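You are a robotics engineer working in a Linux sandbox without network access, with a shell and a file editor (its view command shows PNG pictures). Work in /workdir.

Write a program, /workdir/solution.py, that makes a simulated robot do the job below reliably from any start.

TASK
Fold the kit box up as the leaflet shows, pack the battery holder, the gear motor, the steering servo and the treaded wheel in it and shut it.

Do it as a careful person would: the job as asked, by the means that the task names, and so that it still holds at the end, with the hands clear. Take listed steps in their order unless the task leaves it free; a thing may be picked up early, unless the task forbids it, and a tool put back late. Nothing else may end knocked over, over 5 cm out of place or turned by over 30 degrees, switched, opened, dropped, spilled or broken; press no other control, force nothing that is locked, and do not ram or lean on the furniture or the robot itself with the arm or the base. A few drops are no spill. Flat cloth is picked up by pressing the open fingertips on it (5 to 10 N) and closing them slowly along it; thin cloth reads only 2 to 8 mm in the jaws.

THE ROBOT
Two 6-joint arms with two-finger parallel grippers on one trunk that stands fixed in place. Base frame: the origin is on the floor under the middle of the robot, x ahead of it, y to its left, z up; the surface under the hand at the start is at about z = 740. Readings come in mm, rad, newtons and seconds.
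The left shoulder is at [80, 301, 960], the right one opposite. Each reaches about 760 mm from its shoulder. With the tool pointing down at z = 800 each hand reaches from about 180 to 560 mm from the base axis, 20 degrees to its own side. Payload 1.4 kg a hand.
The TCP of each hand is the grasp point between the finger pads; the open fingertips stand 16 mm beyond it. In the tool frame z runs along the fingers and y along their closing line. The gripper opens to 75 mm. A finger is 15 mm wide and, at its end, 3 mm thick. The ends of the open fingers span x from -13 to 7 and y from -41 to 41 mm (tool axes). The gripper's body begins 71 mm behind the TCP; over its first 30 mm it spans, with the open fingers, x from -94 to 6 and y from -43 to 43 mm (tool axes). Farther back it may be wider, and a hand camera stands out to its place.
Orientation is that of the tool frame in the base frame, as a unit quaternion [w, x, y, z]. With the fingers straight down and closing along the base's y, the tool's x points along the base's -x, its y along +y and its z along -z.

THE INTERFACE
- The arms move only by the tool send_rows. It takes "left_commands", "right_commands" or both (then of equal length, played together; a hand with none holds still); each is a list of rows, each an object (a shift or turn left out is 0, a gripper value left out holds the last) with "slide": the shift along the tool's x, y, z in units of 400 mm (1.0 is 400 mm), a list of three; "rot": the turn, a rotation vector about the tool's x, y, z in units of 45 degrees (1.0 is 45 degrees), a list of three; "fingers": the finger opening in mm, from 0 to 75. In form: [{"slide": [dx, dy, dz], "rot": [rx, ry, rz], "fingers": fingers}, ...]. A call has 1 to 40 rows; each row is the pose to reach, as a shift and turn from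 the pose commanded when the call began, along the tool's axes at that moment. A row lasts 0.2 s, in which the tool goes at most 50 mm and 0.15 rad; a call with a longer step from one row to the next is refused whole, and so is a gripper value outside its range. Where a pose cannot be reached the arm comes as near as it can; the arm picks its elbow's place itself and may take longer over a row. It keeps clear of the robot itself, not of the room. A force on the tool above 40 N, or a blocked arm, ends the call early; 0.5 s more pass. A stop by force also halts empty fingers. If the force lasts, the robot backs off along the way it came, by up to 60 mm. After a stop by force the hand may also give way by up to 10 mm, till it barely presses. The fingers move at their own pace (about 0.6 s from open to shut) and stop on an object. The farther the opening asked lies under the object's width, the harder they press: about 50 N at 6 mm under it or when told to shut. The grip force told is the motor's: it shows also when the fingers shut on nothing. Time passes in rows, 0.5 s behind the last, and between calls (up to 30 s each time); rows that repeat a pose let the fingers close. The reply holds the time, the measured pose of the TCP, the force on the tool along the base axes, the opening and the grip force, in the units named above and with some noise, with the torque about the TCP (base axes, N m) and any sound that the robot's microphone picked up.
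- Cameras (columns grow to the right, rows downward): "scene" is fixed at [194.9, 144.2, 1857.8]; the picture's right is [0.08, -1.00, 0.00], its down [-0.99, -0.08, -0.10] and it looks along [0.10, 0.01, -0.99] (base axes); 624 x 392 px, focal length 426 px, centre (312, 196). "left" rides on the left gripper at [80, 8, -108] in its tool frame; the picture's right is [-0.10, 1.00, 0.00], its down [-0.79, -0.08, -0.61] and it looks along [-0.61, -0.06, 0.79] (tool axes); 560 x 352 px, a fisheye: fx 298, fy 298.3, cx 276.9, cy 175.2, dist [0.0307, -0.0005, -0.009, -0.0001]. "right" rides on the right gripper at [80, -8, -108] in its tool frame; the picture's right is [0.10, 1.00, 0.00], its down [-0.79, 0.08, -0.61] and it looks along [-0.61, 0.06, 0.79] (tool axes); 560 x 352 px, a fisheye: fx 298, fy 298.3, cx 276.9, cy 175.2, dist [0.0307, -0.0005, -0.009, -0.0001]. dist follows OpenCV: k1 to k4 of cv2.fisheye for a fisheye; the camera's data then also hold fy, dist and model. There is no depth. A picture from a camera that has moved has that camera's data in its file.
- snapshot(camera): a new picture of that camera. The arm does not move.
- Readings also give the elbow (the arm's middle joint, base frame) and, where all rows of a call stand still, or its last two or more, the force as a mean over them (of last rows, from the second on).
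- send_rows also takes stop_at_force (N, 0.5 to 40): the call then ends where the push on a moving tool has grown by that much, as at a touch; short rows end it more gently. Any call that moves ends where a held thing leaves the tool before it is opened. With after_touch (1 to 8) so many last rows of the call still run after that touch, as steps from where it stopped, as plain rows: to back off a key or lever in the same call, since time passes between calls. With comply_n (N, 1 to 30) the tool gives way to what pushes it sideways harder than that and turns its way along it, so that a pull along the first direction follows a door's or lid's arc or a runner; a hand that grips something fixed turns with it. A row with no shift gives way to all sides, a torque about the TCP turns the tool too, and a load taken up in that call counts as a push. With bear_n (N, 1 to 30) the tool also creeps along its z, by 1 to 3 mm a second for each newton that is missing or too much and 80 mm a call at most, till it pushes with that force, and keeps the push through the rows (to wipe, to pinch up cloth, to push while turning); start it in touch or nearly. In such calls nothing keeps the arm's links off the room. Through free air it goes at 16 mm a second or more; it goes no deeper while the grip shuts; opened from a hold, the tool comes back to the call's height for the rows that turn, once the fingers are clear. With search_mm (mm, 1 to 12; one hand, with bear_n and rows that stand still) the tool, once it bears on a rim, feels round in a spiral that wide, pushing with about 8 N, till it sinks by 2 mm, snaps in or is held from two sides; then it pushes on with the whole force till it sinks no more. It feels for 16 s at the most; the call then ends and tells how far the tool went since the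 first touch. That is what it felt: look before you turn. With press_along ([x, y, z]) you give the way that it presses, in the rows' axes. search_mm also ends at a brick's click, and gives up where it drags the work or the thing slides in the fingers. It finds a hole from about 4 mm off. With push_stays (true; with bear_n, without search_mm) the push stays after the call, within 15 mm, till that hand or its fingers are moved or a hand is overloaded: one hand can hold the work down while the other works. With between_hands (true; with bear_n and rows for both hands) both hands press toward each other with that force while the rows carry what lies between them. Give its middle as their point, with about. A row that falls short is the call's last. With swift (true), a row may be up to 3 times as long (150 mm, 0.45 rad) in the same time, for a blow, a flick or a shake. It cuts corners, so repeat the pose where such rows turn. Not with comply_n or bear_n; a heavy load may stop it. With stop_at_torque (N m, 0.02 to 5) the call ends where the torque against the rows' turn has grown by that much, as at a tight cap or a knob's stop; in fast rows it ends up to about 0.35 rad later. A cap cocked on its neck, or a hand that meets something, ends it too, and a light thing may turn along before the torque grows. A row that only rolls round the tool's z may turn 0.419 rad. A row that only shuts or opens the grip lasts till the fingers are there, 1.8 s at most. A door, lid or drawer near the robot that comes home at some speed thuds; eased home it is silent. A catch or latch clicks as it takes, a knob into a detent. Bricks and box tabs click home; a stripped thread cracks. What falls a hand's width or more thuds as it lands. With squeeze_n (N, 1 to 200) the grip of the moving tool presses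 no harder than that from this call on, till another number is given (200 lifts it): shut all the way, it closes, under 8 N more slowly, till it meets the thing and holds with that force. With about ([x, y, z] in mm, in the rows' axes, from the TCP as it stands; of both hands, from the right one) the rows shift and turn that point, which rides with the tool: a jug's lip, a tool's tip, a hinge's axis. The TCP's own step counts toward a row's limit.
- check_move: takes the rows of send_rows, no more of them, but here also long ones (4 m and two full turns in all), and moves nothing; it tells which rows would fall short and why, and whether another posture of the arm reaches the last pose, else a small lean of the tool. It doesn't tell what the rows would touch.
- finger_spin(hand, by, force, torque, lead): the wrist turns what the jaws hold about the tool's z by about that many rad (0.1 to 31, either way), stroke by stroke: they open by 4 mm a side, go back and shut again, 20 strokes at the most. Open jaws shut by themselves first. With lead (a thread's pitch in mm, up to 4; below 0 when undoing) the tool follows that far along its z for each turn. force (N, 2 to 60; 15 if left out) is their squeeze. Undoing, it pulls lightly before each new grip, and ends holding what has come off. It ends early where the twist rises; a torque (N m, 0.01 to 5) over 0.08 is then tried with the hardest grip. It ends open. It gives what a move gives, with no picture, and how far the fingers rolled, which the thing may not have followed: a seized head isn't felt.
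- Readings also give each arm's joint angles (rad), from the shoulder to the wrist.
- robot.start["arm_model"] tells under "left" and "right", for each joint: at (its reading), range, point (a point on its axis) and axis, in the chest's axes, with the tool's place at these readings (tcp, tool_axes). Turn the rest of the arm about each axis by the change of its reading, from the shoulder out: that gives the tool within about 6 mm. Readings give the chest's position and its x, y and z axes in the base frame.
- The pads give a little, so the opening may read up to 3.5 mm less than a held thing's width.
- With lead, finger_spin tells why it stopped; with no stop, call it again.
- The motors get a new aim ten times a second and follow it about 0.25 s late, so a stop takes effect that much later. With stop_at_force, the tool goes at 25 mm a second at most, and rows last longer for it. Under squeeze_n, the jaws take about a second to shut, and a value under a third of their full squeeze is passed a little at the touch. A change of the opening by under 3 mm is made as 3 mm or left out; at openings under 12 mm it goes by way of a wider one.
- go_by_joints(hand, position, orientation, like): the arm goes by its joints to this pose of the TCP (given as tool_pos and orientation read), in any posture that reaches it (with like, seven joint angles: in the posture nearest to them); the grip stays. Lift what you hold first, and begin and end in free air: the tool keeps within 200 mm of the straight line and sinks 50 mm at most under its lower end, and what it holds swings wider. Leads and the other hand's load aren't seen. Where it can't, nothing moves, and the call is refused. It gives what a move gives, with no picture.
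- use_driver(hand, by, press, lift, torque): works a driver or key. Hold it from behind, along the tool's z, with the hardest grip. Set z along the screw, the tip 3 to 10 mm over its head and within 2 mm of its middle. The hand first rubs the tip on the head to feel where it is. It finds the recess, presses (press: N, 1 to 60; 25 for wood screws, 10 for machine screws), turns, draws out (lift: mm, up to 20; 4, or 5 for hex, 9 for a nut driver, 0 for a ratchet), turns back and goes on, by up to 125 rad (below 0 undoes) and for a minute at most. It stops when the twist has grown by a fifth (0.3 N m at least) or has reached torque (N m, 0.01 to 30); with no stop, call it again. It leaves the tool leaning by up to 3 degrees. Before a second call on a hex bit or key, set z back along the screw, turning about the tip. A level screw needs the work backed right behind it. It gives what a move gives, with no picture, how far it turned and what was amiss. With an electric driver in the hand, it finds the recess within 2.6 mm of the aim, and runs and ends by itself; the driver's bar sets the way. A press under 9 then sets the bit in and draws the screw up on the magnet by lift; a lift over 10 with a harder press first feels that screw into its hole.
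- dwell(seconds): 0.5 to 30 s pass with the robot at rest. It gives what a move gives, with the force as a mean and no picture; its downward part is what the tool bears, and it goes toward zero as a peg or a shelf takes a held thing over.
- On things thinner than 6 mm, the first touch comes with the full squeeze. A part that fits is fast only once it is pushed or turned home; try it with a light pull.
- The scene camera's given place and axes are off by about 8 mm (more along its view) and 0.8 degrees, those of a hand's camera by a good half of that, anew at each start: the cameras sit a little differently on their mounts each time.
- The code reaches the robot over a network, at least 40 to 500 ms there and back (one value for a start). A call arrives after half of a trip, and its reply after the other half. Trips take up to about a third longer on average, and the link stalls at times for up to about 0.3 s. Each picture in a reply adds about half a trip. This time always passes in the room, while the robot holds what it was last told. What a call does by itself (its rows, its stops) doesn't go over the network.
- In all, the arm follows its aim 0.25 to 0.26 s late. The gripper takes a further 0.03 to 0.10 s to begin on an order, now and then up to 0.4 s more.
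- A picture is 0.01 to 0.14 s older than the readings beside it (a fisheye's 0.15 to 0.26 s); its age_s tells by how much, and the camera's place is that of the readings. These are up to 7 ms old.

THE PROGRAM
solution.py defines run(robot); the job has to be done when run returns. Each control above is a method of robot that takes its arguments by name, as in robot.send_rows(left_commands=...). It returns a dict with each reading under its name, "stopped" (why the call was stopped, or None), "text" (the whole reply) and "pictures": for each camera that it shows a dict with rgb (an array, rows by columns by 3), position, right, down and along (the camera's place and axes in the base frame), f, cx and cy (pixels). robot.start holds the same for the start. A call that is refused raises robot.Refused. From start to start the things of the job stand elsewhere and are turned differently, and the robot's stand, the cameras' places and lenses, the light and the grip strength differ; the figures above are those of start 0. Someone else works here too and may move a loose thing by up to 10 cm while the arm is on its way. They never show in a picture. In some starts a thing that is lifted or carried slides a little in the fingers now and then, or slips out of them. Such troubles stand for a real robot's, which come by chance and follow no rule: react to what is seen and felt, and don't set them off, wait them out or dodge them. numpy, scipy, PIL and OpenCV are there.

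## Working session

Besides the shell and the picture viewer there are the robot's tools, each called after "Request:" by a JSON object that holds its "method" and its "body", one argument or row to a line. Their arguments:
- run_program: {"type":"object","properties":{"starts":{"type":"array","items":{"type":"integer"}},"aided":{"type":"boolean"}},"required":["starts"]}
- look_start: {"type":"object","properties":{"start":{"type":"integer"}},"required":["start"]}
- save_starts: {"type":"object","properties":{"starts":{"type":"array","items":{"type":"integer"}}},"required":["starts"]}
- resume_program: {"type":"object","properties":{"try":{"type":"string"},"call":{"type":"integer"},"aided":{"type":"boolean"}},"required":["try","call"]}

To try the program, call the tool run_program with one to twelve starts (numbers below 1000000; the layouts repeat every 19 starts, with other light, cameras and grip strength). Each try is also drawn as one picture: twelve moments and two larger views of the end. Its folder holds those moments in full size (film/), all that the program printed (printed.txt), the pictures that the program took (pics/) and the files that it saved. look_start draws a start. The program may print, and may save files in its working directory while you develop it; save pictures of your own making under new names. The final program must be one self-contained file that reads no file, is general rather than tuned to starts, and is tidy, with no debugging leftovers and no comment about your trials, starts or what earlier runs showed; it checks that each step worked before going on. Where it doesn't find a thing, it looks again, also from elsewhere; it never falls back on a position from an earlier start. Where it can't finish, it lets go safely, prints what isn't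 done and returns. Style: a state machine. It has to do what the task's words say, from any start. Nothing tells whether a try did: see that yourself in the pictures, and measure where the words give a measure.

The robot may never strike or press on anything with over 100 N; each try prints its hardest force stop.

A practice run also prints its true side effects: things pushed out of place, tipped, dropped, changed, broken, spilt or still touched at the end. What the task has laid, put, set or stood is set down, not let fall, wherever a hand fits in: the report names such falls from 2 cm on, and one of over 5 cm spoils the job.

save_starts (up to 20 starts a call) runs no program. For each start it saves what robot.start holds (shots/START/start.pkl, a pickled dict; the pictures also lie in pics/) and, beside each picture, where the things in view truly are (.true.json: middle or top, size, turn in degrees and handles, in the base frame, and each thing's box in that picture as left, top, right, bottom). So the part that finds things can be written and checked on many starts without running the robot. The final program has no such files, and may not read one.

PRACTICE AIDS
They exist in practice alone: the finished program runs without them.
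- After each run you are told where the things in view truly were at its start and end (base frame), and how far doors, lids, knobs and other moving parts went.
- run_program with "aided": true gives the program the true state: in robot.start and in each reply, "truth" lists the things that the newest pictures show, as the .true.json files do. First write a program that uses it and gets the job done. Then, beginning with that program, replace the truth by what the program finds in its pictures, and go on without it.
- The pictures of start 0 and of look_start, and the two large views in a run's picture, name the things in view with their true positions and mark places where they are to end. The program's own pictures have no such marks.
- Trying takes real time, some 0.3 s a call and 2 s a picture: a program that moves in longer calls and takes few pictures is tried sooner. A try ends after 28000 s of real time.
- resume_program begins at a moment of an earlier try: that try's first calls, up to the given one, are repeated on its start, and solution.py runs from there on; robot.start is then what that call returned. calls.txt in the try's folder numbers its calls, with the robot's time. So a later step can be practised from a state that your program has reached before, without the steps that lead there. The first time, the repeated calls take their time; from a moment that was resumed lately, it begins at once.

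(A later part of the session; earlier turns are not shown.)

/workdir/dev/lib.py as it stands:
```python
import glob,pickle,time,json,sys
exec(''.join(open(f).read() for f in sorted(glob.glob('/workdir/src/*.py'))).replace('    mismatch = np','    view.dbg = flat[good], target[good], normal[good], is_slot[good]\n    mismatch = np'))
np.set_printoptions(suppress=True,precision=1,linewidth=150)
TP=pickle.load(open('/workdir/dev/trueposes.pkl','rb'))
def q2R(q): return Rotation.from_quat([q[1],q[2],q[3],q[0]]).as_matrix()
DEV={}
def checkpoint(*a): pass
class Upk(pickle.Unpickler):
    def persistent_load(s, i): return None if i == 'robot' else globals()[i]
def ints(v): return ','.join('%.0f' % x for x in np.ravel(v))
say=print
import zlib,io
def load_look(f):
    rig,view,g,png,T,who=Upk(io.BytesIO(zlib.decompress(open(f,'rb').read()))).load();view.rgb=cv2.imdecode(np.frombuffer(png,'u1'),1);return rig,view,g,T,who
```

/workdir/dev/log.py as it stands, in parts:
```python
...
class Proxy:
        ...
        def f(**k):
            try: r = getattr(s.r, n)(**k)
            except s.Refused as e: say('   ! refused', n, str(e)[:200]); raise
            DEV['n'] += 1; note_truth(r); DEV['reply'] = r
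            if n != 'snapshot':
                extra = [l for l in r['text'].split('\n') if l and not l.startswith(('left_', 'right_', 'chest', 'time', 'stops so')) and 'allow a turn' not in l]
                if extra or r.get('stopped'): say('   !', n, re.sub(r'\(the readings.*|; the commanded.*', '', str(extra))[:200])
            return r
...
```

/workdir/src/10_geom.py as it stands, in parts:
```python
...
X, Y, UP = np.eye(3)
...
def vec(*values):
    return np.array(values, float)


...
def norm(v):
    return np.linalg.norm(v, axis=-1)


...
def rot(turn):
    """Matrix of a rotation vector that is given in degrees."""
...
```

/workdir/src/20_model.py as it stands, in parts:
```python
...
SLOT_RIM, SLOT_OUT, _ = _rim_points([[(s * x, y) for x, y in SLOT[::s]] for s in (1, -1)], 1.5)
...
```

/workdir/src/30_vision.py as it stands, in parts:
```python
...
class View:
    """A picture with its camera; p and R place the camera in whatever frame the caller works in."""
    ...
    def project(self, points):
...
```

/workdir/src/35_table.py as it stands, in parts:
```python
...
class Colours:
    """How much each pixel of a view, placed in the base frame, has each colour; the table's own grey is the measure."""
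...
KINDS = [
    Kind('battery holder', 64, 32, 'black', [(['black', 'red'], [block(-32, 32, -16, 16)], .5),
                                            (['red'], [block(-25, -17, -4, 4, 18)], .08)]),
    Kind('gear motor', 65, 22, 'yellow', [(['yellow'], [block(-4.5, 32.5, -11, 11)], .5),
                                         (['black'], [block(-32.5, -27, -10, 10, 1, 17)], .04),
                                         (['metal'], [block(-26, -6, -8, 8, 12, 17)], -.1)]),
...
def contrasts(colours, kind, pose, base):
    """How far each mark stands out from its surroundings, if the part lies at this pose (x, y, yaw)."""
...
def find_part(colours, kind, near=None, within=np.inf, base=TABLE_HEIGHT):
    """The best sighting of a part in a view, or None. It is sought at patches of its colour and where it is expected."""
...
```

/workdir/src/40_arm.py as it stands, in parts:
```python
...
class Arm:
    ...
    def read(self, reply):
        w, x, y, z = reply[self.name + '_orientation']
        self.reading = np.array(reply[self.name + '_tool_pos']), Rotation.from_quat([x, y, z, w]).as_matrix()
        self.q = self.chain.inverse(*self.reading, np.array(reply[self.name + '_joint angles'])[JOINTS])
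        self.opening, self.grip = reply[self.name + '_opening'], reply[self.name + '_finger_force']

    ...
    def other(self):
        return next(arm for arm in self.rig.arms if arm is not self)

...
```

```bash
cd /workdir; cat src/35_table.py
```

```text
# ---------------------------------------------------------------- the table and the parts

TABLE_HEIGHT, CELL = 740., 4.
GRID = np.stack(np.meshgrid(np.arange(152, 880, CELL), np.arange(-780, 780, CELL), TABLE_HEIGHT, indexing='ij'), -1)[:, :, 0]


def cells(points):
    """Columns and rows of the grid under points of the base frame."""
    return (points[..., 1::-1] - GRID[0, 0, 1::-1]) / CELL


def silhouette(rim, shape):
    """The cells that the box's panels cover, given the columns and rows of their rims."""
    mask = np.zeros(shape, 'u1')
    for i in range(len(NAMES)):
        cv2.fillPoly(mask, [(rim[RIM_PANEL == i] * 8).round().astype('i4')], 1, shift=3)
    return mask


def search_box(box, card, camera, yaws):
    """The place at which the box best matches a map that holds 1 for card, -1 for other things and 0 for the unseen."""
    middle, matches = box.to_world(MIDDLE), []
    rim = box.rim
    rim = camera + (rim - camera) * (camera[2] - TABLE_HEIGHT) / np.maximum(camera[2] - rim[:, 2:], 40) - middle
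    for yaw in yaws:
        shadow = rim + (box.rim - middle) @ (rot(UP * (yaw - box.yaw)).T - np.eye(3))
        mask = silhouette(shadow[:, 1::-1] / CELL + 90, (181, 181))
        score = cv2.filter2D(card, -1, 2. * mask - cv2.dilate(mask, np.ones((21, 21))), borderType=cv2.BORDER_CONSTANT)
        at = GRID.reshape(-1, 3)[score.argmax()] - rot(UP * yaw) @ MIDDLE
        matches.append((score.max(), *at[:2], yaw))
    return np.array(max(matches)[1:])


class Table:
    """Where the table top is free. What lies between it and the robot is a void, all else an obstacle."""
    LEAFLET_LEAN = .45

    def __init__(self, free):
        labels = cv2.connectedComponents(cv2.morphologyEx(free.astype('u1'), cv2.MORPH_CLOSE, np.ones((9, 9))))[1]
        free = labels == np.bincount(labels.ravel())[1:].argmax() + 1
        void = np.arange(len(free))[:, None] < max(np.median(free.argmax(0)[free.any(0)]) + 8, 24)
        self.maps = [cv2.distanceTransform(mask.astype('u1'), cv2.DIST_L2, 5).clip(0, 200) * CELL for mask in (free, free | void)]

    def support(self, points):
        """How far the free top reaches round each point."""
        return sample(self.maps[0], cells(points)).ravel()

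    def room(self, points):
        """How far each point is from the leaflet, the walls and other things."""
        return sample(self.maps[1], cells(points - X * self.LEAFLET_LEAN * (points[:, 2:] - TABLE_HEIGHT))).ravel()


class Colours:
    """How much each pixel of a view, placed in the base frame, has each colour; the table's own grey is the measure."""

    def __init__(self, view):
        self.view, self.cells = view, view.project(GRID)
        r, g, b = np.log(cv2.GaussianBlur(view.rgb.astype('f4'), (0, 0), .7) + 6).transpose(2, 0, 1)
        tone = np.dstack([g, r - g, g - b])
        seen = sample(tone, self.cells)[(sample(view.hidden, self.cells) == 0) & (norm(GRID[..., :2] - [420, 0]) < 480)
                                        & (abs(GRID[..., 0] - 430) < 200)]
        grey = seen[(seen[:, 0] > 3.9) & (abs(seen[:, 1] + .15) < .2) & (abs(seen[:, 2]) < .25)]
        tone -= np.median(np.vstack([grey, [[4.8, -.1, 0]] * 30]), 0)
        light, red, yellow = tone.transpose(2, 0, 1)
        tint = cv2.GaussianBlur(tone[..., 1:], (0, 0), 1.5)
        self.maps = {
            'table': ramp(norm(tint), .09, .05) * ramp(light, -1, -.8) * ramp(light, .5, .35),
            'card': ramp(red, .15, .25) * ramp(red - yellow, .3, .15) * ramp(yellow, .2, .3) * ramp(yellow, .95, .75),
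            'black': ramp(light, -.45, -.95) * ramp(abs(red + yellow), .52, .32),
            'metal': ramp(red, .04, .09) * ramp(abs(yellow), .22, .14) * ramp(light, -.9, -.6),
            'yellow': ramp(yellow - red / 2, .35, .75),
            'blue': ramp(yellow, -.2, -.6),
            'red': ramp(red - yellow, .25, .6)}

    def from_above(self, colour):
        return sample(self.maps[colour] * (1 - self.view.hidden), self.cells)


def block(x0, x1, y0, y1, z0=0., z1=18.5):
    return np.array(list(product((x0, x1), (y0, y1), (z0, z1))), float)


def drum(radius, z0=0., z1=18.):
    return np.array([(radius * cosd(a), radius * sind(a), z) for a in range(0, 360, 24) for z in (z0, z1)])


# Each kind has the colour to search for, and marks: colours that fill bodies, and how far they have to stand out.
Kind = namedtuple('Kind', 'name length width colour marks')
KINDS = [
    Kind('battery holder', 64, 32, 'black', [(['black', 'red'], [block(-32, 32, -16, 16)], .5),
                                            (['red'], [block(-25, -17, -4, 4, 18)], .08)]),
    Kind('gear motor', 65, 22, 'yellow', [(['yellow'], [block(-4.5, 32.5, -11, 11)], .5),
                                         (['black'], [block(-32.5, -27, -10, 10, 1, 17)], .04),
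                                         (['metal'], [block(-26, -6, -8, 8, 12, 17)], -.1)]),
    Kind('steering servo', 54, 37, 'blue', [(['blue'], [block(-20, 20, -17.5, 17.5), block(-27, 27, 9, 11.5)], .45)]),
    Kind('treaded wheel', 50, 50, 'yellow', [(['black', 'yellow'], [drum(25)], .4), (['yellow'], [drum(17, 17)], .2),
                                            (['black'], [drum(25)], .22)]),
]
Sighting = namedtuple('Sighting', 'at yaw score')


def contrasts(colours, kind, pose, base):
    """How far each mark stands out from its surroundings, if the part lies at this pose (x, y, yaw)."""
    view, R, at = colours.view, rot(UP * pose[2]), vec(*pose[:2], base)
    corners = view.project(block(-45, 45, -45, 45) + at)
    low = np.maximum(corners.min(0).astype(int), 0)
    window = tuple(slice(a, max(a + 1, b)) for a, b in zip(low[::-1], corners.max(0).astype(int)[::-1]))
    shown, found = 1. - view.hidden[window], []

    def cover(bodies):
        mask = np.zeros(shown.shape, 'u1')
        for body in bodies if shown.size else ():
            hull = cv2.convexHull(((view.project(body @ R.T + at) - low) * 16).astype('i4'))
            cv2.fillConvexPoly(mask, hull, 255, cv2.LINE_AA, 4)
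        return mask / 255

    for (names, bodies, _), against in zip(kind.marks, (1, 1, .4)):
        colour = np.minimum(sum(colours.maps[name][window] for name in names), 1)
        inside = cover(bodies)
        rim = cover([b + (b - b.mean(0)) / np.ptp(b, axis=0) * [10, 10, 0] for b in bodies]) - inside
        if (inside * shown).sum() < .7 * inside.sum() + 1:
            return np.zeros(len(kind.marks))
        found.append(vec(1, -against) @ [(colour * mask * shown).sum() / ((mask * shown).sum() + 1e-6) for mask in (inside, rim)])
    return np.array(found)


def fit_part(colours, kind, seed, base):
    weights = [1, .2, .5][:len(kind.marks)]

    def score(pose):
        return contrasts(colours, kind, pose, base) @ weights

    def climb(pose, sizes):
        best = score(pose)
        for size in sizes:
            for move in np.vstack([np.eye(3), -np.eye(3)]) * [size, size, 2.5 * size]:
                while (value := score(pose + move)) > best:
                    pose, best = pose + move, value
        return pose

    middle = kind.marks[0][1][0].mean(0)
    starts = [climb(vec(*(seed - rot(UP * yaw) @ middle)[:2], yaw), [4]) for yaw in range(0, 360, 30)]
    pose = max((climb(pose, [3, 1.5, .7, .4]) for pose in sorted(starts, key=score)[-3:]), key=score)
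    if all(contrasts(colours, kind, pose, base) > [least for _, _, least in kind.marks]):
        return Sighting(vec(*pose[:2], base), pose[2], score(pose))


def find_part(colours, kind, near=None, within=np.inf, base=TABLE_HEIGHT):
    """The best sighting of a part in a view, or None. It is sought at patches of its colour and where it is expected."""
    mask, seeds = (colours.from_above(kind.colour) > .4).astype('u1'), [] if near is None else [near]
    for operation in cv2.MORPH_CLOSE, cv2.MORPH_OPEN:
        mask = cv2.morphologyEx(mask, operation, np.ones((3, 3)))
        _, _, stats, centres = cv2.connectedComponentsWithStats(mask)
        for area, (column, row) in zip(stats[1:, cv2.CC_STAT_AREA] * CELL ** 2, centres[1:]):
            seed = GRID[round(row), round(column)]
            seed = seed + (colours.view.p - seed) * (base + 12 - seed[2]) / (colours.view.p[2] - seed[2])
            is_new = all(norm((seed - other)[:2]) > 8 for other in seeds)
            if is_new and 400 < area < 6000 and (near is None or norm((seed - near)[:2]) < within):
                seeds.append(seed)
    return max(filter(None, (fit_part(colours, kind, seed, base) for seed in seeds)), key=lambda s: s.score, default=None)
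```

```bash
cd /workdir; cat src/46_parts.py; grep -n "part \|TROUBLE\|pick_up" runs/105_start56/out.txt | cut -c1-150 | head -50
```

```text
# ---------------------------------------------------------------- carrying the parts

PADS = vec(-2, 0, 9)
GENTLE_SQUEEZE = 30
# Skew is the hand's turn from the part's long axis; the hand leans outward by tilt.
Grip = namedtuple('Grip', 'arm skew tilt')


def top_of(kind, part):
    top = np.array(list(product(np.linspace(-.5, .5, 9), np.linspace(-.5, .5, 7), [1])))
    top = top[norm(top[:, :2]) < .51] if kind.length == kind.width else top
    return top * [kind.length, kind.width, 18] @ rot(UP * part.yaw).T + part.at


def other_things(rig, kind):
    """Points on raised card and on the other parts."""
    rim = rig.box.rim
    tops = [top_of(other, rig.parts[other.name]) for other in KINDS if other is not kind and other.name in rig.parts]
    return np.vstack([rim[rim[:, 2] > TABLE_HEIGHT + 10], *tops])


def span(kind, skew):
    """How far the fingers have to open to pass round a part."""
    off = abs(wrap(skew, 90)) * (kind.length > kind.width)
    return (kind.width if abs(wrap(skew, 180)) < 45 else kind.length) / cosd(off) + 25 * sind(off)


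def gripping(grip, part):
    """The hand's pose when it holds a part."""
    return grip.arm.box.pose_from_world(part.at + UP * (10 + 6 * sind(grip.tilt)),
                                        rot(UP * (part.yaw + grip.skew)) @ rot(Y * -grip.tilt) @ DOWN)


def standoffs(turn):
    """Where the hand stops for a look on its way to a part."""
    return 35 * UP - 50 * turn[:, 2], 26 * UP


def in_sight(grip, part):
    """Whether the hand's camera sees a part past the robot's plate, from each standoff."""
    arm, (tip, turn), edge = grip.arm, gripping(grip, part), part.at - 15 * X
    rays = arm.box.to_world(tip + np.array(standoffs(turn)) + turn @ (arm.mount[0] - PADS)) - edge
    return edge[0] + rays[:, 0] / rays[:, 2] * (PLATE_HEIGHT + 20 - edge[2]) > PLATE_FRONT + 5


def has_room(grip, part, opening, things, margin):
    """Whether the arm reaches a part with this grip and the hand keeps clear of other things there."""
    arm, (tip, turn) = grip.arm, gripping(grip, part)
    arm.point = PADS
    x, y, z = ((arm.box.from_world(things) - tip) @ turn + PADS - FINGERTIPS).T
    if np.any((-110 < z) & (z < margin) & (abs(y) < opening / 2 + 3 - .28 * z + margin)
              & (np.maximum(1.16 * z - 5, -95) - margin < x) & (x < 6 + margin)):
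        return False
    if not all(arm.reaches(at, turn, opening) for at in (tip, tip + 65 * UP, tip + standoffs(turn)[0])):
        return False
    balls = arm.true_balls(arm.solve(tip, turn))[4:]
    return min(np.minimum(norm(balls[:, None] - things).min(1) - 4, balls[:, 2] - TABLE_HEIGHT) - RADII[4:]) > 4


def grips(rig, kind, part, square):
    """The ways to take a part, the best first. Only a square grip tells well how the part will lie in the hand."""
    things, is_round = other_things(rig, kind), kind.length == kind.width
    options = []
    for arm, skew, tilt in product(rig.arms, range(0, 360, 15), (12, 22, 32) if square else (0, 12, 22, 32, 40, 45)):
        outward = (part.at - arm.chain.points[0])[:2]
        roll = abs(wrap(part.yaw + skew - atand(*outward[::-1])))
        off = abs(wrap(skew, 180)) * (not is_round)
        if roll < 110 and norm(outward) < 510 + 4.2 * tilt and off in ((0,) if square else (0, 15, 30, 90)):
            arm.point, grip = PADS, Grip(arm, skew, tilt)
            with suppress(NoWay):
                stretch = max(0, 50 - np.degrees(arm.solve(*gripping(grip, part))[2]))
                hidden = ~in_sight(grip, part) @ [150, 20]
                options.append((1.5 * (off + stretch) + tilt + roll / 5 + norm(outward) / 10 + hidden, grip))
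    for _, grip in sorted(options, key=lambda option: option[0]):
        if has_room(grip, part, min(OPEN, span(kind, grip.skew) + 24), things, 3):
            yield grip


def still_there(rig, kind, grip):
    """Measures a part from close by. Tells whether it lies about where the grip was planned for."""
    planned = rig.parts[kind.name]
    part = find_part(Colours(HandView(grip.arm)), kind, planned.at, 160, rig.box.origin[2])
    rig.check(part, 'the %s is not where it was' % kind.name)
    turned = wrap(part.yaw - planned.yaw, 180) * (kind.length > kind.width)
    part = rig.parts[kind.name] = part._replace(yaw=planned.yaw + turned)
    say('   part', kind.name, ints(part.at[:2]), 'moved', ints(part.at - planned.at), ints(turned), ints(part.score * 100), grip.arm.name, grip[1:])
    tip, turn = gripping(grip, part)
    return norm(part.at - planned.at) < 20 and abs(turned) < 15 and all(grip.arm.reaches(tip + UP * z, turn, spare=.4) for z in (0, 26))


def pick_up(rig, kind, grip):
    """Closes in on a part and takes it. Tells whether this grip still suited."""
    arm = grip.arm
    park(arm.other)
    arm.point = PADS
    tip, turn = gripping(grip, rig.parts[kind.name])
    far, close = standoffs(turn)
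    arm.travel(tip + far, turn, fingers=OPEN)
    # From a hand that leans far, the closer view would be too flat to be of use.
    for _ in range(2 if grip.tilt < 30 and in_sight(grip, rig.parts[kind.name])[1] else 1):
        if not still_there(rig, kind, grip):
            return False
        tip, turn = gripping(grip, rig.parts[kind.name])
        arm.to(tip + close, turn, fingers=min(OPEN, span(kind, grip.skew) + 24)).settle()
    arm.to(tip, step=9).wait(2).go()
    rig.check(norm(arm.tip - tip) < 9, 'the fingers do not get round the %s' % kind.name)
    arm.wait(2, fingers=0).go(GENTLE_SQUEEZE)
    rig.check(kind.width - 9 < arm.opening < span(kind, grip.skew) + 10, 'the %s is not held well' % kind.name)
    arm.carrying = tip, turn
    return True


def put_down(rig, kind, grip, goal):
    arm, (tip, turn), held = grip.arm, gripping(grip, goal), grip.arm.opening
    into_box = is_packed(rig, goal)
    arm.travel(tip + (58 if into_box else 20) * UP, turn, above=77 if into_box else 42).settle()
    rig.check(arm.opening > min(held, kind.width) - 9, 'the %s has slipped out' % kind.name)
    arm.to(tip + 10 * UP, step=16).to(tip, push=-2 * UP, step=5).wait(1).to().go()
    arm.carrying = None
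    rig.parts[kind.name] = goal
    arm.wait(2, fingers=arm.opening + (8 if into_box else 24)).go(FULL_SQUEEZE)
    arm.by(15 * UP, step=8).by(50 * UP).go()


def move_part(rig, kind, goals, square=False):
    """Carries a part to the first of the goals that some grip allows; tells whether there was one."""
    for _ in range(6):
        things = other_things(rig, kind)
        ways = ((grip, goal) for grip in grips(rig, kind, rig.parts[kind.name], square) for goal in goals(grip)
                if has_room(grip, goal, span(kind, grip.skew) + 8, things, 0))
        grip, goal = next(ways, (None, None))
        if grip is None:
            return False
        if pick_up(rig, kind, grip):
            put_down(rig, kind, grip, goal)
            return True
    raise Trouble('the %s does not stay where it is' % kind.name)


def distance_to(area, points):
    return sample(cv2.distanceTransform(1 - area, cv2.DIST_L2, 5) * CELL, cells(points)).ravel()


def from_shoulder(rig, part):
    """The level line to a part from the nearer shoulder."""
    return min(((part.at - arm.chain.points[0]) * [1, 1, 0] for arm in rig.arms), key=norm)


def loose_parts(rig, but=None):
    """The kinds and places of the parts on the table, the farthest first."""
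    parts = [(kind, rig.parts[kind.name]) for kind in KINDS if kind is not but and kind.name in rig.parts]
    return sorted((pair for pair in parts if not is_packed(rig, pair[1])), key=lambda pair: -norm(from_shoulder(rig, pair[1])))


def move_aside(rig, kind, area, suits=lambda grip: True):
    """Moves a part to the nearest free spot within easy reach that lies outside an area of the table, if it can."""
    spots, part = GRID[::5, ::5].reshape(-1, 3), rig.parts[kind.name]
    spots = spots[(distance_to(area, spots) > 60) & (rig.table.support(spots) > 60)]
    # A far part is taken with a leaning hand, which needs room in front of it.
    lanes = [other.at - line * share for _, other in loose_parts(rig, kind)
             if norm(line := from_shoulder(rig, other)) > 500 for share in (.1, .2, .3)]
    spots = spots[norm((spots[:, None] - np.vstack([other_things(rig, kind), *lanes]))[..., :2]).min(1) > 65]

    def goals(grip):
        outward = (spots - grip.arm.chain.points[0])[:, :2]
        cost = norm(spots - part.at) + 3 * np.maximum([abs(norm(outward) - 345) - 105, abs(spots[:, 1]) - 400], 0).sum(0)
        for i in np.argsort(cost)[:30]:
            goal = Sighting(vec(*spots[i, :2], part.at[2]), atand(*outward[i, ::-1]) - grip.skew, 0)
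            if any(suits(square) for square in grips(rig, kind, goal, True)):
                yield goal

    return move_part(rig, kind, goals)


def lay_aside(rig, kind, area, suits=lambda grip: True):
    """Moves a part aside, if need be after its neighbours."""
    at = rig.parts[kind.name].at
    neighbours = sorted((norm(part.at - at), other) for other, part in loose_parts(rig, kind) if norm(part.at - at) < 230)
    while not move_aside(rig, kind, area, suits):
        if not neighbours:
            raise NoWay('the %s cannot be moved to a better place' % kind.name)
        move_aside(rig, neighbours.pop(0)[1], area | (norm(GRID - at) < 180))


def is_packed(rig, part):
    return part is not None and all(abs(rig.box.from_world(part.at))[:2] < [62, 56])


def slots(rig, kind, grip):
    """The free corners of the box; a long and a short part share each of its two rows."""
    box = rig.box
    packed = [(other, box.from_world(part.at)) for other in KINDS
              if other is not kind and is_packed(rig, part := rig.parts.get(other.name))]
    first = 1 if grip.arm is rig.rear else -1
    for row, end in product((first, -first), (1, -1)):
        if not any(at[1] * row > 0 and (at[0] * end > 0 or (other.length > 60) == (kind.length > 60)) for other, at in packed):
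            at = vec(end * (66 - kind.length / 2), row * (52 - kind.width / 2), 3)
            yield Sighting(box.to_world(at), atand(*box.axes[1::-1, 0]) - grip.skew, 0)


def look_inside(rig):
    """Notes where the parts in the box lie, and returns their names."""
    colours = Colours(inspect(rig, -10).in_world())
    inside = {kind.name: part for kind in KINDS if (part := find_part(colours, kind, rig.box.origin, 110, rig.box.origin[2] + 3))}
    say('   inside', *[n.split()[1] + ' ' + ints([*rig.box.from_world(p.at)[:2], p.score * 100]) for n, p in inside.items()])
    rig.parts.update(inside)
    return list(inside)


def pack_part(rig, kind):
    def packable(grip):
        return any(has_room(grip, slot, kind.width + 8, other_things(rig, kind), 0) for slot in slots(rig, kind, grip))

    for _ in range(3):
        rig.check(kind.name in rig.parts, 'the %s is not to be seen' % kind.name)
        if is_packed(rig, rig.parts[kind.name]):
            return
        if move_part(rig, kind, lambda grip: slots(rig, kind, grip), square=True):
            rig.check(kind.name in look_inside(rig), 'the %s does not show in the box' % kind.name)
        else:
            lay_aside(rig, kind, rig.box.footprint, packable)
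    rig.check(is_packed(rig, rig.parts.get(kind.name)), 'the %s is not in the box' % kind.name)


21:   part battery holder 695,-352 moved 9,-3,0 4 76 right (180, 45)
22:#21 r pick_up 70,-448,40 e0,-1,1 r0,0,-0 F5,-4,-0 o56 
23:#22 r pick_up 70,-448,14 e0,1,2 r0,0,0 F0,1,-1 o56 
24:*23 r pick_up 70,-448,14 e2,1,-1 r0,-1,0 F-3,2,-3 o32/27 holder=695,-357,749,40,1
33:   part steering servo 624,326 moved 9,2,0 0 73 left (330, 40)
34:#33 l pick_up 178,225,40 e0,0,2 r0,0,-0 F3,-2,-1 o75 
35:#34 l pick_up 178,225,40 e0,0,2 r0,0,-0 F4,-1,-0 o75 
37:#36 l pick_up 178,225,14 e-1,0,-1 r0,0,-0 F1,0,-2 o75 
38:*37 l pick_up 178,225,14 e1,-1,-0 r0,0,-0 F-1,0,-1 o33/30 servo=617,317,750,59,0
47:   part gear motor 474,311 moved 1,-2,0 -4 125 left (180, 0)
48:#47 l pick_up 29,249,36 e-1,0,0 r0,0,0 F1,-1,-2 o46 
49:   part gear motor 475,311 moved 1,1,0 1 124 left (180, 0)
50:#49 l pick_up 30,250,36 e0,0,-0 r0,0,0 F2,-1,-1 o46 
51:#50 l pick_up 30,250,10 e1,0,0 r0,0,0 F0,1,-2 o46 
52:#51 l pick_up 30,250,10 e0,0,0 r0,0,0 F2,0,-2 o21/27 
59:   part treaded wheel 294,-165 moved -4,3,0 0 123 right (120, 0)
60:#59 r pick_up -269,-163,36 e2,0,-0 r0,0,0 F-1,0,-2 o75 
61:#60 r pick_up -269,-163,36 e-2,0,-1 r0,0,-0 F0,0,-0 o75 
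62:   part treaded wheel 294,-165 moved -1,0,0 -0 128 right (120, 0)
63:#62 r pick_up -269,-162,36 e-2,-1,-1 r0,0,-0 F0,0,0 o75 
64:#63 r pick_up -269,-162,36 e-1,0,-1 r0,0,0 F-1,1,1 o75 
65:#64 r pick_up -269,-162,10 e0,1,0 r0,0,0 F1,-1,-1 o75 
66:#65 r pick_up -269,-162,10 e0,0,-0 r0,0,0 F0,0,-1 o49/31 
394:   part battery holder 517,-405 moved 5,-5,0 -1 98 right (180, 12)
395:#385 r pick_up 107,-306,37 e0,-1,-0 r0,0,-0 F3,0,-1 o56 
396:   part battery holder 516,-406 moved -1,-1,0 0 95 right (180, 12)
397:#387 r pick_up 106,-307,37 e-1,-1,-2 r0,0,-0 F-2,0,0 o56 
398:#388 r pick_up 106,-307,11 e-1,-1,-0 r0,0,-0 F0,-1,-0 o56 
399:*389 r pick_up 106,-307,11 e-2,0,-2 r0,0,-0 F3,-1,-1 o32/30 holder=515,-413,749,-14,0
411:   part gear motor 311,401 moved -1,1,0 0 121 left (180, 12)
412:#401 l pick_up -60,508,37 e-1,1,-1 r0,0,-0 F1,1,-1 o46 
413:!! TROUBLE pack the gear motor is not where it was ['pack', 'pack_part', 'move_part', 'pick_up'] 
444:   part gear motor 313,401 moved 1,1,0 -1 118 left (180, 12)
445:#433 l pick_up -57,510,37 e0,0,1 r0,0,-0 F0,1,-1 o46 
446:!! TROUBLE pack the gear motor is not where it was ['pack', 'pack_part', 'move_part', 'pick_up'] 
477:   part gear motor 312,401 moved 0,1,0 -0 120 left (180, 12)
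478:#465 l pick_up -56,511,37 e-1,0,1 r0,0,0 F1,-1,-1 o46 
479:!! TROUBLE pack the gear motor is not where it was ['pack', 'pack_part', 'move_part', 'pick_up'] 
511:   part gear motor 312,402 moved 0,1,0 1 120 left (180, 12)
512:#497 l pick_up -57,511,37 e-1,0,-0 r0,0,-0 F0,1,-2 o46 
513:!! TROUBLE pack the gear motor is not where it was ['pack', 'pack_part', 'move_part', 'pick_up'] 
544:   part gear motor 313,401 moved 1,2,0 1 119 left (180, 12)
545:#529 l pick_up -57,511,37 e-1,-1,-1 r0,0,-0 F0,0,-0 o46 
546:!! TROUBLE pack the gear motor is not where it was ['pack', 'pack_part', 'move_part', 'pick_up'] 
```

```bash
cd /workdir; export OMP_NUM_THREADS=1 OPENBLAS_NUM_THREADS=1; ls runs/105_start56/miss*; python3 dev/t39.py $(ls runs/105_start56/miss*.pk | head -1) | head -20; cat dev/t39.py
```

```text
runs/105_start56/miss402.pk
runs/105_start56/miss434.pk
runs/105_start56/miss466.pk
runs/105_start56/miss498.pk
runs/105_start56/miss530.pk
311,401,740 311,400,740 87,1,53
# t39.py miss.pk: why a close look failed
exec(open('/workdir/dev/lib.py').read())
d,k,near,base=pickle.load(open(sys.argv[1],'rb'));v=View.__new__(View);v.__dict__=d;K=KINDS[k];c=Colours(v)
K2=K._replace(marks=[(a,b,-9) for a,b,_ in K.marks]);p=find_part(c,K2,near,160,base)
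print(ints(near),ints(p.at),ints(contrasts(c,K,vec(*p.at[:2],p.yaw),base)*100))
im=v.rgb[...,::-1].copy();im[v.hidden>0,0]=120
cv2.imwrite('view/b.png',cv2.resize(np.hstack([im,(np.dstack([c.maps['table'],c.maps[K.colour],c.maps['black']])*255).astype('u1')])[::-1,::-1],None,fx=.6,fy=.6))
```

View /workdir/view/b.png

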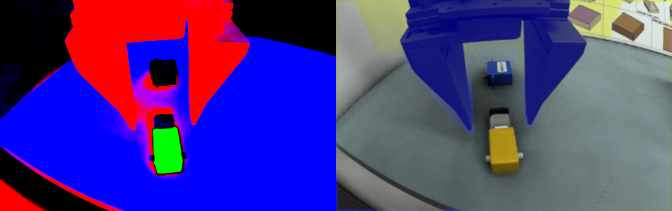

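```bash
cd /workdir; cat dev/t35.py; echo ----; cat dev/t38.py; echo ----; cat dev/lib.py; echo ----; cat src/44_survey.py; ls shots | tr '\n' ' '
```

```text
# gear motor marks, as found and flipped, over hand pictures of runs
exec(open('/workdir/dev/lib.py').read())
from multiprocessing import Pool
K=KINDS[1]
def one(f):
    j=json.load(open(f));j['rgb']=cv2.imread(f[:-4]+'png')[...,::-1];v=View(j)
    if v.p[2]>1060: return
    c=Colours(v);best=None
    for base in 728,740,752:
        p=find_part(c,K,v.p+X*60,170,base)
        if p and (best is None or p.score>best.score): best=p
    if not best or best.score<.75: return
    p=best;fl=p.at+rot(UP*p.yaw)@vec(28,0,0)
    return f[-29:-5],int(v.p[2]),ints(contrasts(c,K,vec(*p.at[:2],p.yaw),p.at[2])*100),ints(contrasts(c,K,vec(*fl[:2],p.yaw+180),p.at[2])*100)
if __name__=='__main__':
    with Pool(2) as P:
        for r in P.imap(one,sorted(f for a in sys.argv[1:] for f in glob.glob(a))):
            if r: print(*r)
----
# t38.py kind jsons: sightings and mark contrasts
exec(open('/workdir/dev/lib.py').read())
K=KINDS[int(sys.argv[1])]
for f in sys.argv[2:]:
    j=json.load(open(f));j['rgb']=cv2.imread(f[:-4]+'png')[...,::-1];c=Colours(View(j));p=find_part(c,K)
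    if p: print(f.split('/')[-1][:5],ints(p.at[:2]),ints(contrasts(c,K,vec(*p.at[:2],p.yaw),740)*100),end=' | ')
----
import glob,pickle,time,json,sys
exec(''.join(open(f).read() for f in sorted(glob.glob('/workdir/src/*.py'))).replace('    mismatch = np','    view.dbg = flat[good], target[good], normal[good], is_slot[good]\n    mismatch = np'))
np.set_printoptions(suppress=True,precision=1,linewidth=150)
TP=pickle.load(open('/workdir/dev/trueposes.pkl','rb'))
def q2R(q): return Rotation.from_quat([q[1],q[2],q[3],q[0]]).as_matrix()
DEV={}
def checkpoint(*a): pass
class Upk(pickle.Unpickler):
    def persistent_load(s, i): return None if i == 'robot' else globals()[i]
def ints(v): return ','.join('%.0f' % x for x in np.ravel(v))
say=print
import zlib,io
def load_look(f):
    rig,view,g,png,T,who=Upk(io.BytesIO(zlib.decompress(open(f,'rb').read()))).load();view.rgb=cv2.imdecode(np.frombuffer(png,'u1'),1);return rig,view,g,T,who
----
# ---------------------------------------------------------------- surveying

# Where a hand looks from: ahead, out to its own side, turned outward by, tilted up by. The first is its place of rest.
LOOKOUTS = [(250, 320, 15, 0), (310, 320, 20, 25), (310, 130, -10, 25), (250, 130, -10, 0)]


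def lookout(arm, x, y, yaw, tilt, height=230):
    turn = rot(UP * yaw * arm.side) @ rot(Y * -tilt) @ DOWN
    return arm.box.pose_from_world(vec(x, y * arm.side, TABLE_HEIGHT + height), turn)


def park(arm, at=LOOKOUTS[0]):
    arm.point = FINGERTIPS
    tip, turn = lookout(arm, *at)
    if norm(arm.aim - tip) > 25 or arm.last.fingers < OPEN:
        arm.travel(tip, turn, fingers=OPEN).arrive()
    return arm


def inspect(rig, y, *guesses, height=150):
    """Looks at the box from above."""
    park(rig.rear)
    rig.fore.point = FINGERTIPS
    return rig.look(rig.fore.travel(vec(-15, y, height), DOWN, fingers=OPEN), *guesses)


def poll(views, likenesses):
    """The mean vote of several views on each cell; near and steep views count the most."""
    weights = [norm(GRID - view.in_world().p) ** -4 * (sample(view.hidden, view.project(GRID)) == 0) for view in views]
    votes = [view.vote(likeness) for view, likeness in zip(views, likenesses)]
    return (np.sum(np.multiply(weights, votes), 0) / (np.sum(weights, 0) + 1e-14)).astype('f4')


def survey(rig, swing, guesses):
    """Looks over the table with both hands, from poses that are turned and raised by swing."""
    views = []
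    for arm in sorted(rig.arms, key=lambda arm: -arm.tip[2]):
        park(arm)
    for arm in rig.arms:
        views += [HandView(park(arm, (x, y, yaw + swing, tilt, 230 + swing))) for x, y, yaw, tilt in LOOKOUTS[::-1]]
    DEV['views'] = views
    take_stock(rig, views, guesses)


def take_stock(rig, views, guesses):
    """Finds the box, the parts and the free part of the table."""
    box, colours = rig.box, [Colours(view.in_world()) for view in views]
    card = poll(views, [c.maps['card'] for c in colours])
    *box.origin[:2], box.yaw = search_box(box, card, np.mean([view.p for view in views], 0), np.arange(-90, 270, 5))
    box.mirror = 1 if box.yaw < 90 else -1
    rig.stirred(25, 5)
    shown = [(sample(view.hidden, view.project(box.rim)) == 0).mean() for view in views]
    fitted = set()
    for i in np.argsort(shown)[::-1]:
        if shown[i] > .3:
            with suppress(Trouble):
                fitted.add(rig.learn(views[i], *guesses).arm)
                views[i].arm.assume(views[i].arm.errors)
    if len(fitted) < 2:
        raise Trouble('the box is not to be seen')
    colours = [Colours(view.in_world()) for view in views]
    free = box.footprint | (poll(views, [c.maps['table'] for c in colours]) > 0)
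    for kind in KINDS:
        found = [(part.score - norm(part.at - c.view.p) / 1500, part) for c in colours if (part := find_part(c, kind))]
        if found:
            part = rig.parts[kind.name] = max(found, key=lambda pair: pair[0])[1]
            free |= norm(GRID - part.at) < 45
        elif not is_packed(rig, rig.parts.get(kind.name)):
            rig.parts.pop(kind.name, None)
    rig.free |= free
    rig.table = Table(rig.free)


0 1 10 11 12 13 14 15 16 17 18 2 3 4 5 6 7 8 9 
```

```bash
cd /workdir; export OMP_NUM_THREADS=1 OPENBLAS_NUM_THREADS=1
cat > dev/t40.py <<'E'
# all motor-like fits (lenient) with crops
exec(open('/workdir/dev/lib.py').read())
from multiprocessing import Pool
K=KINDS[1];K2=K._replace(marks=[K.marks[0]]+[(a,b,-9) for a,b,_ in K.marks[1:]])
fp=fit_part
def one(f):
    global fit_part
    j=json.load(open(f));im=cv2.imread(f[:-4]+'png');j['rgb']=im[...,::-1];v=View(j);c=Colours(v);out=[]
    def rec(*a):
        p=fp(*a)
        if p and all(norm(p.at-o[0])>25 for o in out):
            u=v.project(p.at[None]+UP*10)[0];s=int(v.f*55/norm(p.at-v.p)) if hasattr(v,'f') and np.isscalar(v.f) else int(298*55/norm(p.at-v.p))
            out.append((p.at,contrasts(c,K,vec(*p.at[:2],p.yaw),740),norm(p.at-v.p),cv2.resize(cv2.getRectSubPix(im,(2*s,2*s),tuple(map(float,u))),(56,56))))
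        return p
    fit_part=rec;find_part(c,K2);return out
if __name__=='__main__':
    fs=[f for d in sorted(glob.glob('runs/10[125]_start*')) for f in sorted(glob.glob(d+'/pics/*_[lr]*.json'))[:14]]
    with Pool(2) as P: R=[o for r in P.imap(one,fs) for o in r]
    pickle.dump(R,open('dev/motors.pk','wb'));print(len(fs),len(R))
E
time python3 dev/t40.py
cat > dev/t41.py <<'E'
import pickle,numpy as np,cv2
R=pickle.load(open('dev/motors.pk','rb'));R.sort(key=lambda r:r[1][1]+r[1][2]);R=R[:112]
T=[]
for r in R:
    t=np.vstack([r[3],np.zeros((12,56,3),'u1')]);cv2.putText(t,'%d %d %d'%tuple(r[1]*100),(0,66),0,.3,(255,255,255));T.append(t)
T+=[T[0]*0]*(-len(T)%16)
cv2.imwrite('view/b.png',np.vstack([np.hstack(T[i:i+16]) for i in range(0,len(T),16)]))
E
python3 dev/t41.py
```

```text
336 297
real	0m22.629s
user	0m43.580s
sys	0m0.339s
```

View /workdir/view/b.png

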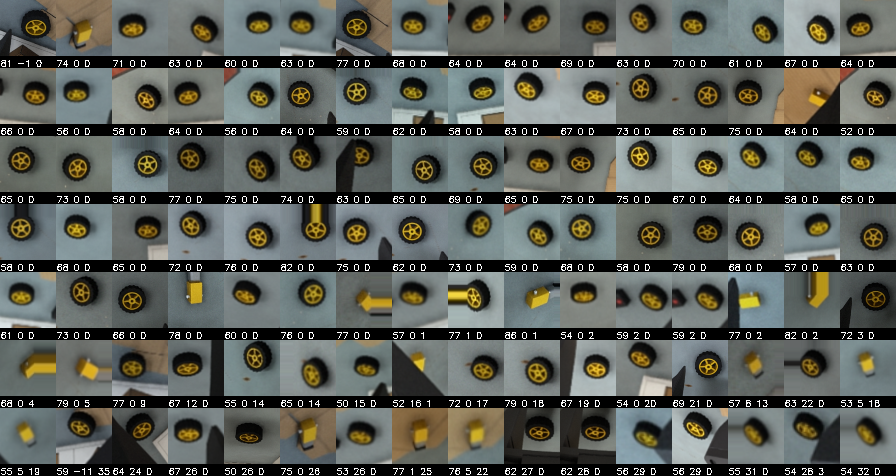

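```bash
cd /workdir; export OMP_NUM_THREADS=1 OPENBLAS_NUM_THREADS=1
sed -i "s/out.append((p.at,contrasts(c,K,vec(\*p.at\[:2\],p.yaw),740),/out.append((p.at,np.r_[contrasts(c,K,vec(*p.at[:2],p.yaw),740),contrasts(c,K._replace(marks=[(['black'],K.marks[0][1],0)]),vec(*p.at[:2],p.yaw),740)],/; s/\[:14\]\]/[:16]+sorted(glob.glob(d+'\/pics\/*_[lr]*.json'))[-34:-14]]/" dev/t40.py; python3 dev/t40.py
cat > dev/t41.py <<'E'
import pickle,numpy as np,cv2
R=pickle.load(open('dev/motors.pk','rb'))
im=np.zeros((520,900,3),'u1')
for r in R:
    x=int(20+(r[1][3]+.75)*1000);y=int(480-np.clip(r[1][2],0,.75)*620)
    x=min(max(x,0),870);im[y:y+28,x:x+28]=cv2.resize(r[3][6:50,6:50],(28,28),interpolation=cv2.INTER_AREA)
for v in np.arange(-.7,.11,.1): cv2.putText(im,'%.1f'%v,(int(20+(v+.75)*1000),518),0,.35,(255,255,255))
for v in np.arange(0,.71,.1): cv2.putText(im,'%.1f'%v,(0,int(497-v*620)),0,.35,(255,255,255))
cv2.imwrite('view/b.png',im)
E
python3 dev/t41.py
```

```text
864 530
```

View /workdir/view/b.png

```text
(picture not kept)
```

```bash
cd /workdir; export OMP_NUM_THREADS=1 OPENBLAS_NUM_THREADS=1; cat dev/ed.py; python3 - <<'E'
def sub(f,a,b):
    s=open(f).read(); assert s.count(a)==1,(a,s.count(a)); open(f,'w').write(s.replace(a,b))
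f='src/35_table.py'
sub(f,"1, 17)], .04),","1, 17)], -.3),")
sub(f,"12, 17)], -.1)]),","12, 17)], .08)]),")
sub(f,'''def find_part(colours''','''def is_lookalike(colours, kind, part):
    """Whether another kind of the same colour explains a sighting better."""
    middle = part.at + rot(UP * part.yaw) @ kind.marks[0][1][0].mean(0)
    rivals = (fit_part(colours, other, middle, part.at[2]) for other in KINDS if other is not kind and other.colour == kind.colour)
    return any(rival and rival.score > part.score and norm(rival.at - part.at) < 28 for rival in rivals)


def find_part(colours''')
sub(f,'''    return max(filter(None, (fit_part(colours, kind, seed, base) for seed in seeds)), key=lambda s: s.score, default=None)
''','''    found = sorted(filter(None, (fit_part(colours, kind, seed, base) for seed in seeds)), key=lambda part: -part.score)
    return next((part for part in found if not is_lookalike(colours, kind, part)), None)
''')
E
cat > dev/t42.py <<'E'
exec(open('/workdir/dev/lib.py').read())
from multiprocessing import Pool
def one(f):
    j=json.load(open(f));im=cv2.imread(f[:-4]+'png');j['rgb']=im[...,::-1];v=View(j);c=Colours(v);out=[]
    for k in range(4):
        p=find_part(c,KINDS[k])
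        if p:
            u=v.project(p.at[None]+UP*10)[0];s=int(298*55/norm(p.at-v.p))
            out.append((k,p.score,cv2.resize(cv2.getRectSubPix(im,(2*s,2*s),tuple(map(float,u))),(44,44))))
    return out
if __name__=='__main__':
    fs=[f for d in sorted(glob.glob('runs/10[125]_start*')) for l in [sorted(glob.glob(d+'/pics/*_[lr]*.json'))] for f in l[:16]+l[-34:-14]]
    with Pool(2) as P: R=[o for r in P.imap(one,fs) for o in r]
    rows=[]
    for k in range(4):
        S=sorted((r for r in R if r[0]==k),key=lambda r:r[1]);print(k,len(S));T=[]
        for r in S[:40]:
            t=np.vstack([r[2],np.zeros((11,44,3),'u1')]);cv2.putText(t,'%d'%(r[1]*100),(0,53),0,.3,(255,255,255));T.append(t)
        rows+=[np.hstack(T[:20]),np.hstack(T[20:])]
    cv2.imwrite('view/b.png',np.vstack(rows))
E
python3 dev/t42.py; grep -n "class Rig" -A75 src/40_arm.py
```

```text
import glob
def path(f): return glob.glob('/workdir/src/%s*'%f)[0] if isinstance(f,int) else f
def sub(f,a,b):
    f=path(f);s=open(f).read(); assert s.count(a)==1,(f,a,s.count(a)); open(f,'w').write(s.replace(a,b))
def cut(f,a,b,new):
    "replace from the start of a up to (not including) b; b None = end"
    f=path(f);s=open(f).read(); assert s.count(a)==1,(f,a,s.count(a)); i=s.index(a);j=len(s) if b is None else s.index(b,i+1); open(f,'w').write(s[:i]+new+s[j:])
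0 346
1 294
2 344
3 310
364:class Rig:
365-    """The robot with its cameras. A Kalman filter tracks the box's place and the hidden errors of both arms."""
366-    heard, caution = '', 0
367-
368-    def __init__(self, robot):
369-        self.robot, self.box, self.table = robot, Box(), Table(np.ones(GRID.shape[:2]))
370-        self.parts, self.free = {}, np.zeros(GRID.shape[:2], 'u1')
371-        self.arms = [Arm(self, name, robot.start) for name in ('left', 'right')]
372-        self.spread = np.diag(np.r_[15, 15, 1.5, 2, [.7, 1, 1.5, 3, 1.5, 1.5, 6, 6, 4] * 2] ** 2.)
373-
374-    @property
375-    def rear(self):
376-        """The arm on the lid's side."""
377-        return self.arms[self.box.mirror < 0]
378-
379-    @property
380-    def fore(self):
381-        return self.rear.other
382-
383-    def play(self):
384-        """Sends the queued rows of both arms together."""
385-        while any(arm.rows for arm in self.arms):
386-            count = min(40, max(len(arm.rows) for arm in self.arms))
387-            batch = {arm: (arm.rows + [arm.last] * count)[:count] for arm in self.arms if arm.rows}
388-            reply = self.robot.send_rows(squeeze_n=min(arm.squeeze for arm in batch),
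389-                                         **{arm.name + '_commands': arm.encode(rows) for arm, rows in batch.items()})
390-            self.heard += reply['text']
391-            for arm, rows in batch.items():
392-                arm.rows, arm.sent = arm.rows[count:], rows[-1]
393-                arm.commanded = arm.chain.forward(arm.sent.command)[:2]
394-            for arm in self.arms:
395-                arm.read(reply)
396-                if reply['stopped'] or arm.name + ' hand out of reach' in reply['text']:
397-                    arm.pin(arm.reading)
398-            if 'left the tool' in (reply['stopped'] or '') and not any(arm.carrying for arm in self.arms):
399-                # Card that gives way in the fingers reads like a thing that was lost, so the move is taken up again.
400-                done = np.clip(int(re.search(r'row (\d+)', reply['text'] + ' row 40')[1]), 1, count) - 1
401-                for arm in self.arms:
402-                    rows = batch.get(arm, [arm.sent] * count)[done:]
403-                    arm.rows = arm.bridge(arm.q, rows[0]) + rows[1:] + arm.rows
404-            elif reply['stopped'] or 'out of reach' in reply['text']:
405-                for arm in self.arms:
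406-                    arm.halt(arm.q, arm.chain.inverse(*arm.commanded, arm.q))
407-                raise Trouble('a move was cut short')
408-
409-    def check(self, holds, failure):
410-        if not holds:
411-            raise Trouble(failure)
412-
413-    def stirred(self, shift=6., turn=2.):
414-        """Notes that the box may have been pushed by about this much."""
415-        self.spread[[0, 1, 3], [0, 1, 3]] += vec(shift, shift, turn) ** 2
416-
417-    def sensitivity(self, view):
418-        """How the pose of a view's hand in the box frame depends on the filter's state."""
419-        box, arm = self.box, view.arm
420-        H, first, J = np.zeros((6, 22)), 4 + 9 * self.arms.index(arm), arm.chain.jacobian(view.q)
421-        H[:3, :3] = -np.eye(3)
422-        H[:, 3] = -np.r_[np.radians(np.cross(UP, arm.world_pose(view.q)[0] - box.origin)), UP]
423-        H[:, first:first + 6] = np.vstack([np.radians(J - arm.chain.jacobian(USUAL_POSTURE))[:3], J[3:]])
424-        H[:3, first + 6:first + 9] = np.eye(3)
425-        return block_diag(box.axes, box.axes * box.mirror).T @ H
426-
427-    def prior(self, view):
428-        H = self.sensitivity(view)
429-        return H @ self.spread @ H.T + np.diag(np.repeat([2., .6], 3) ** 2)
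430-
431-    def fit(self, view, place, reach, guess):
432-        """The fit that begins with the box at this place and with the crease angles of this guess."""
433-        box, tool = self.box, view.arm.world_pose(view.q)[0]
434-        pivot = box.from_world(tool)
435-        move = np.r_[box.moved(place).from_world(tool) - pivot, UP * (box.yaw - place[2]) * box.mirror]
436-        return fit_box(view.in_box(), {**box.angles, **guess}, box.doubt, pivot, self.prior(view), reach, move)
437-
438-    def best_fit(self, view, place, guesses):
439-        """A guess has to fit clearly better than what is expected."""
```

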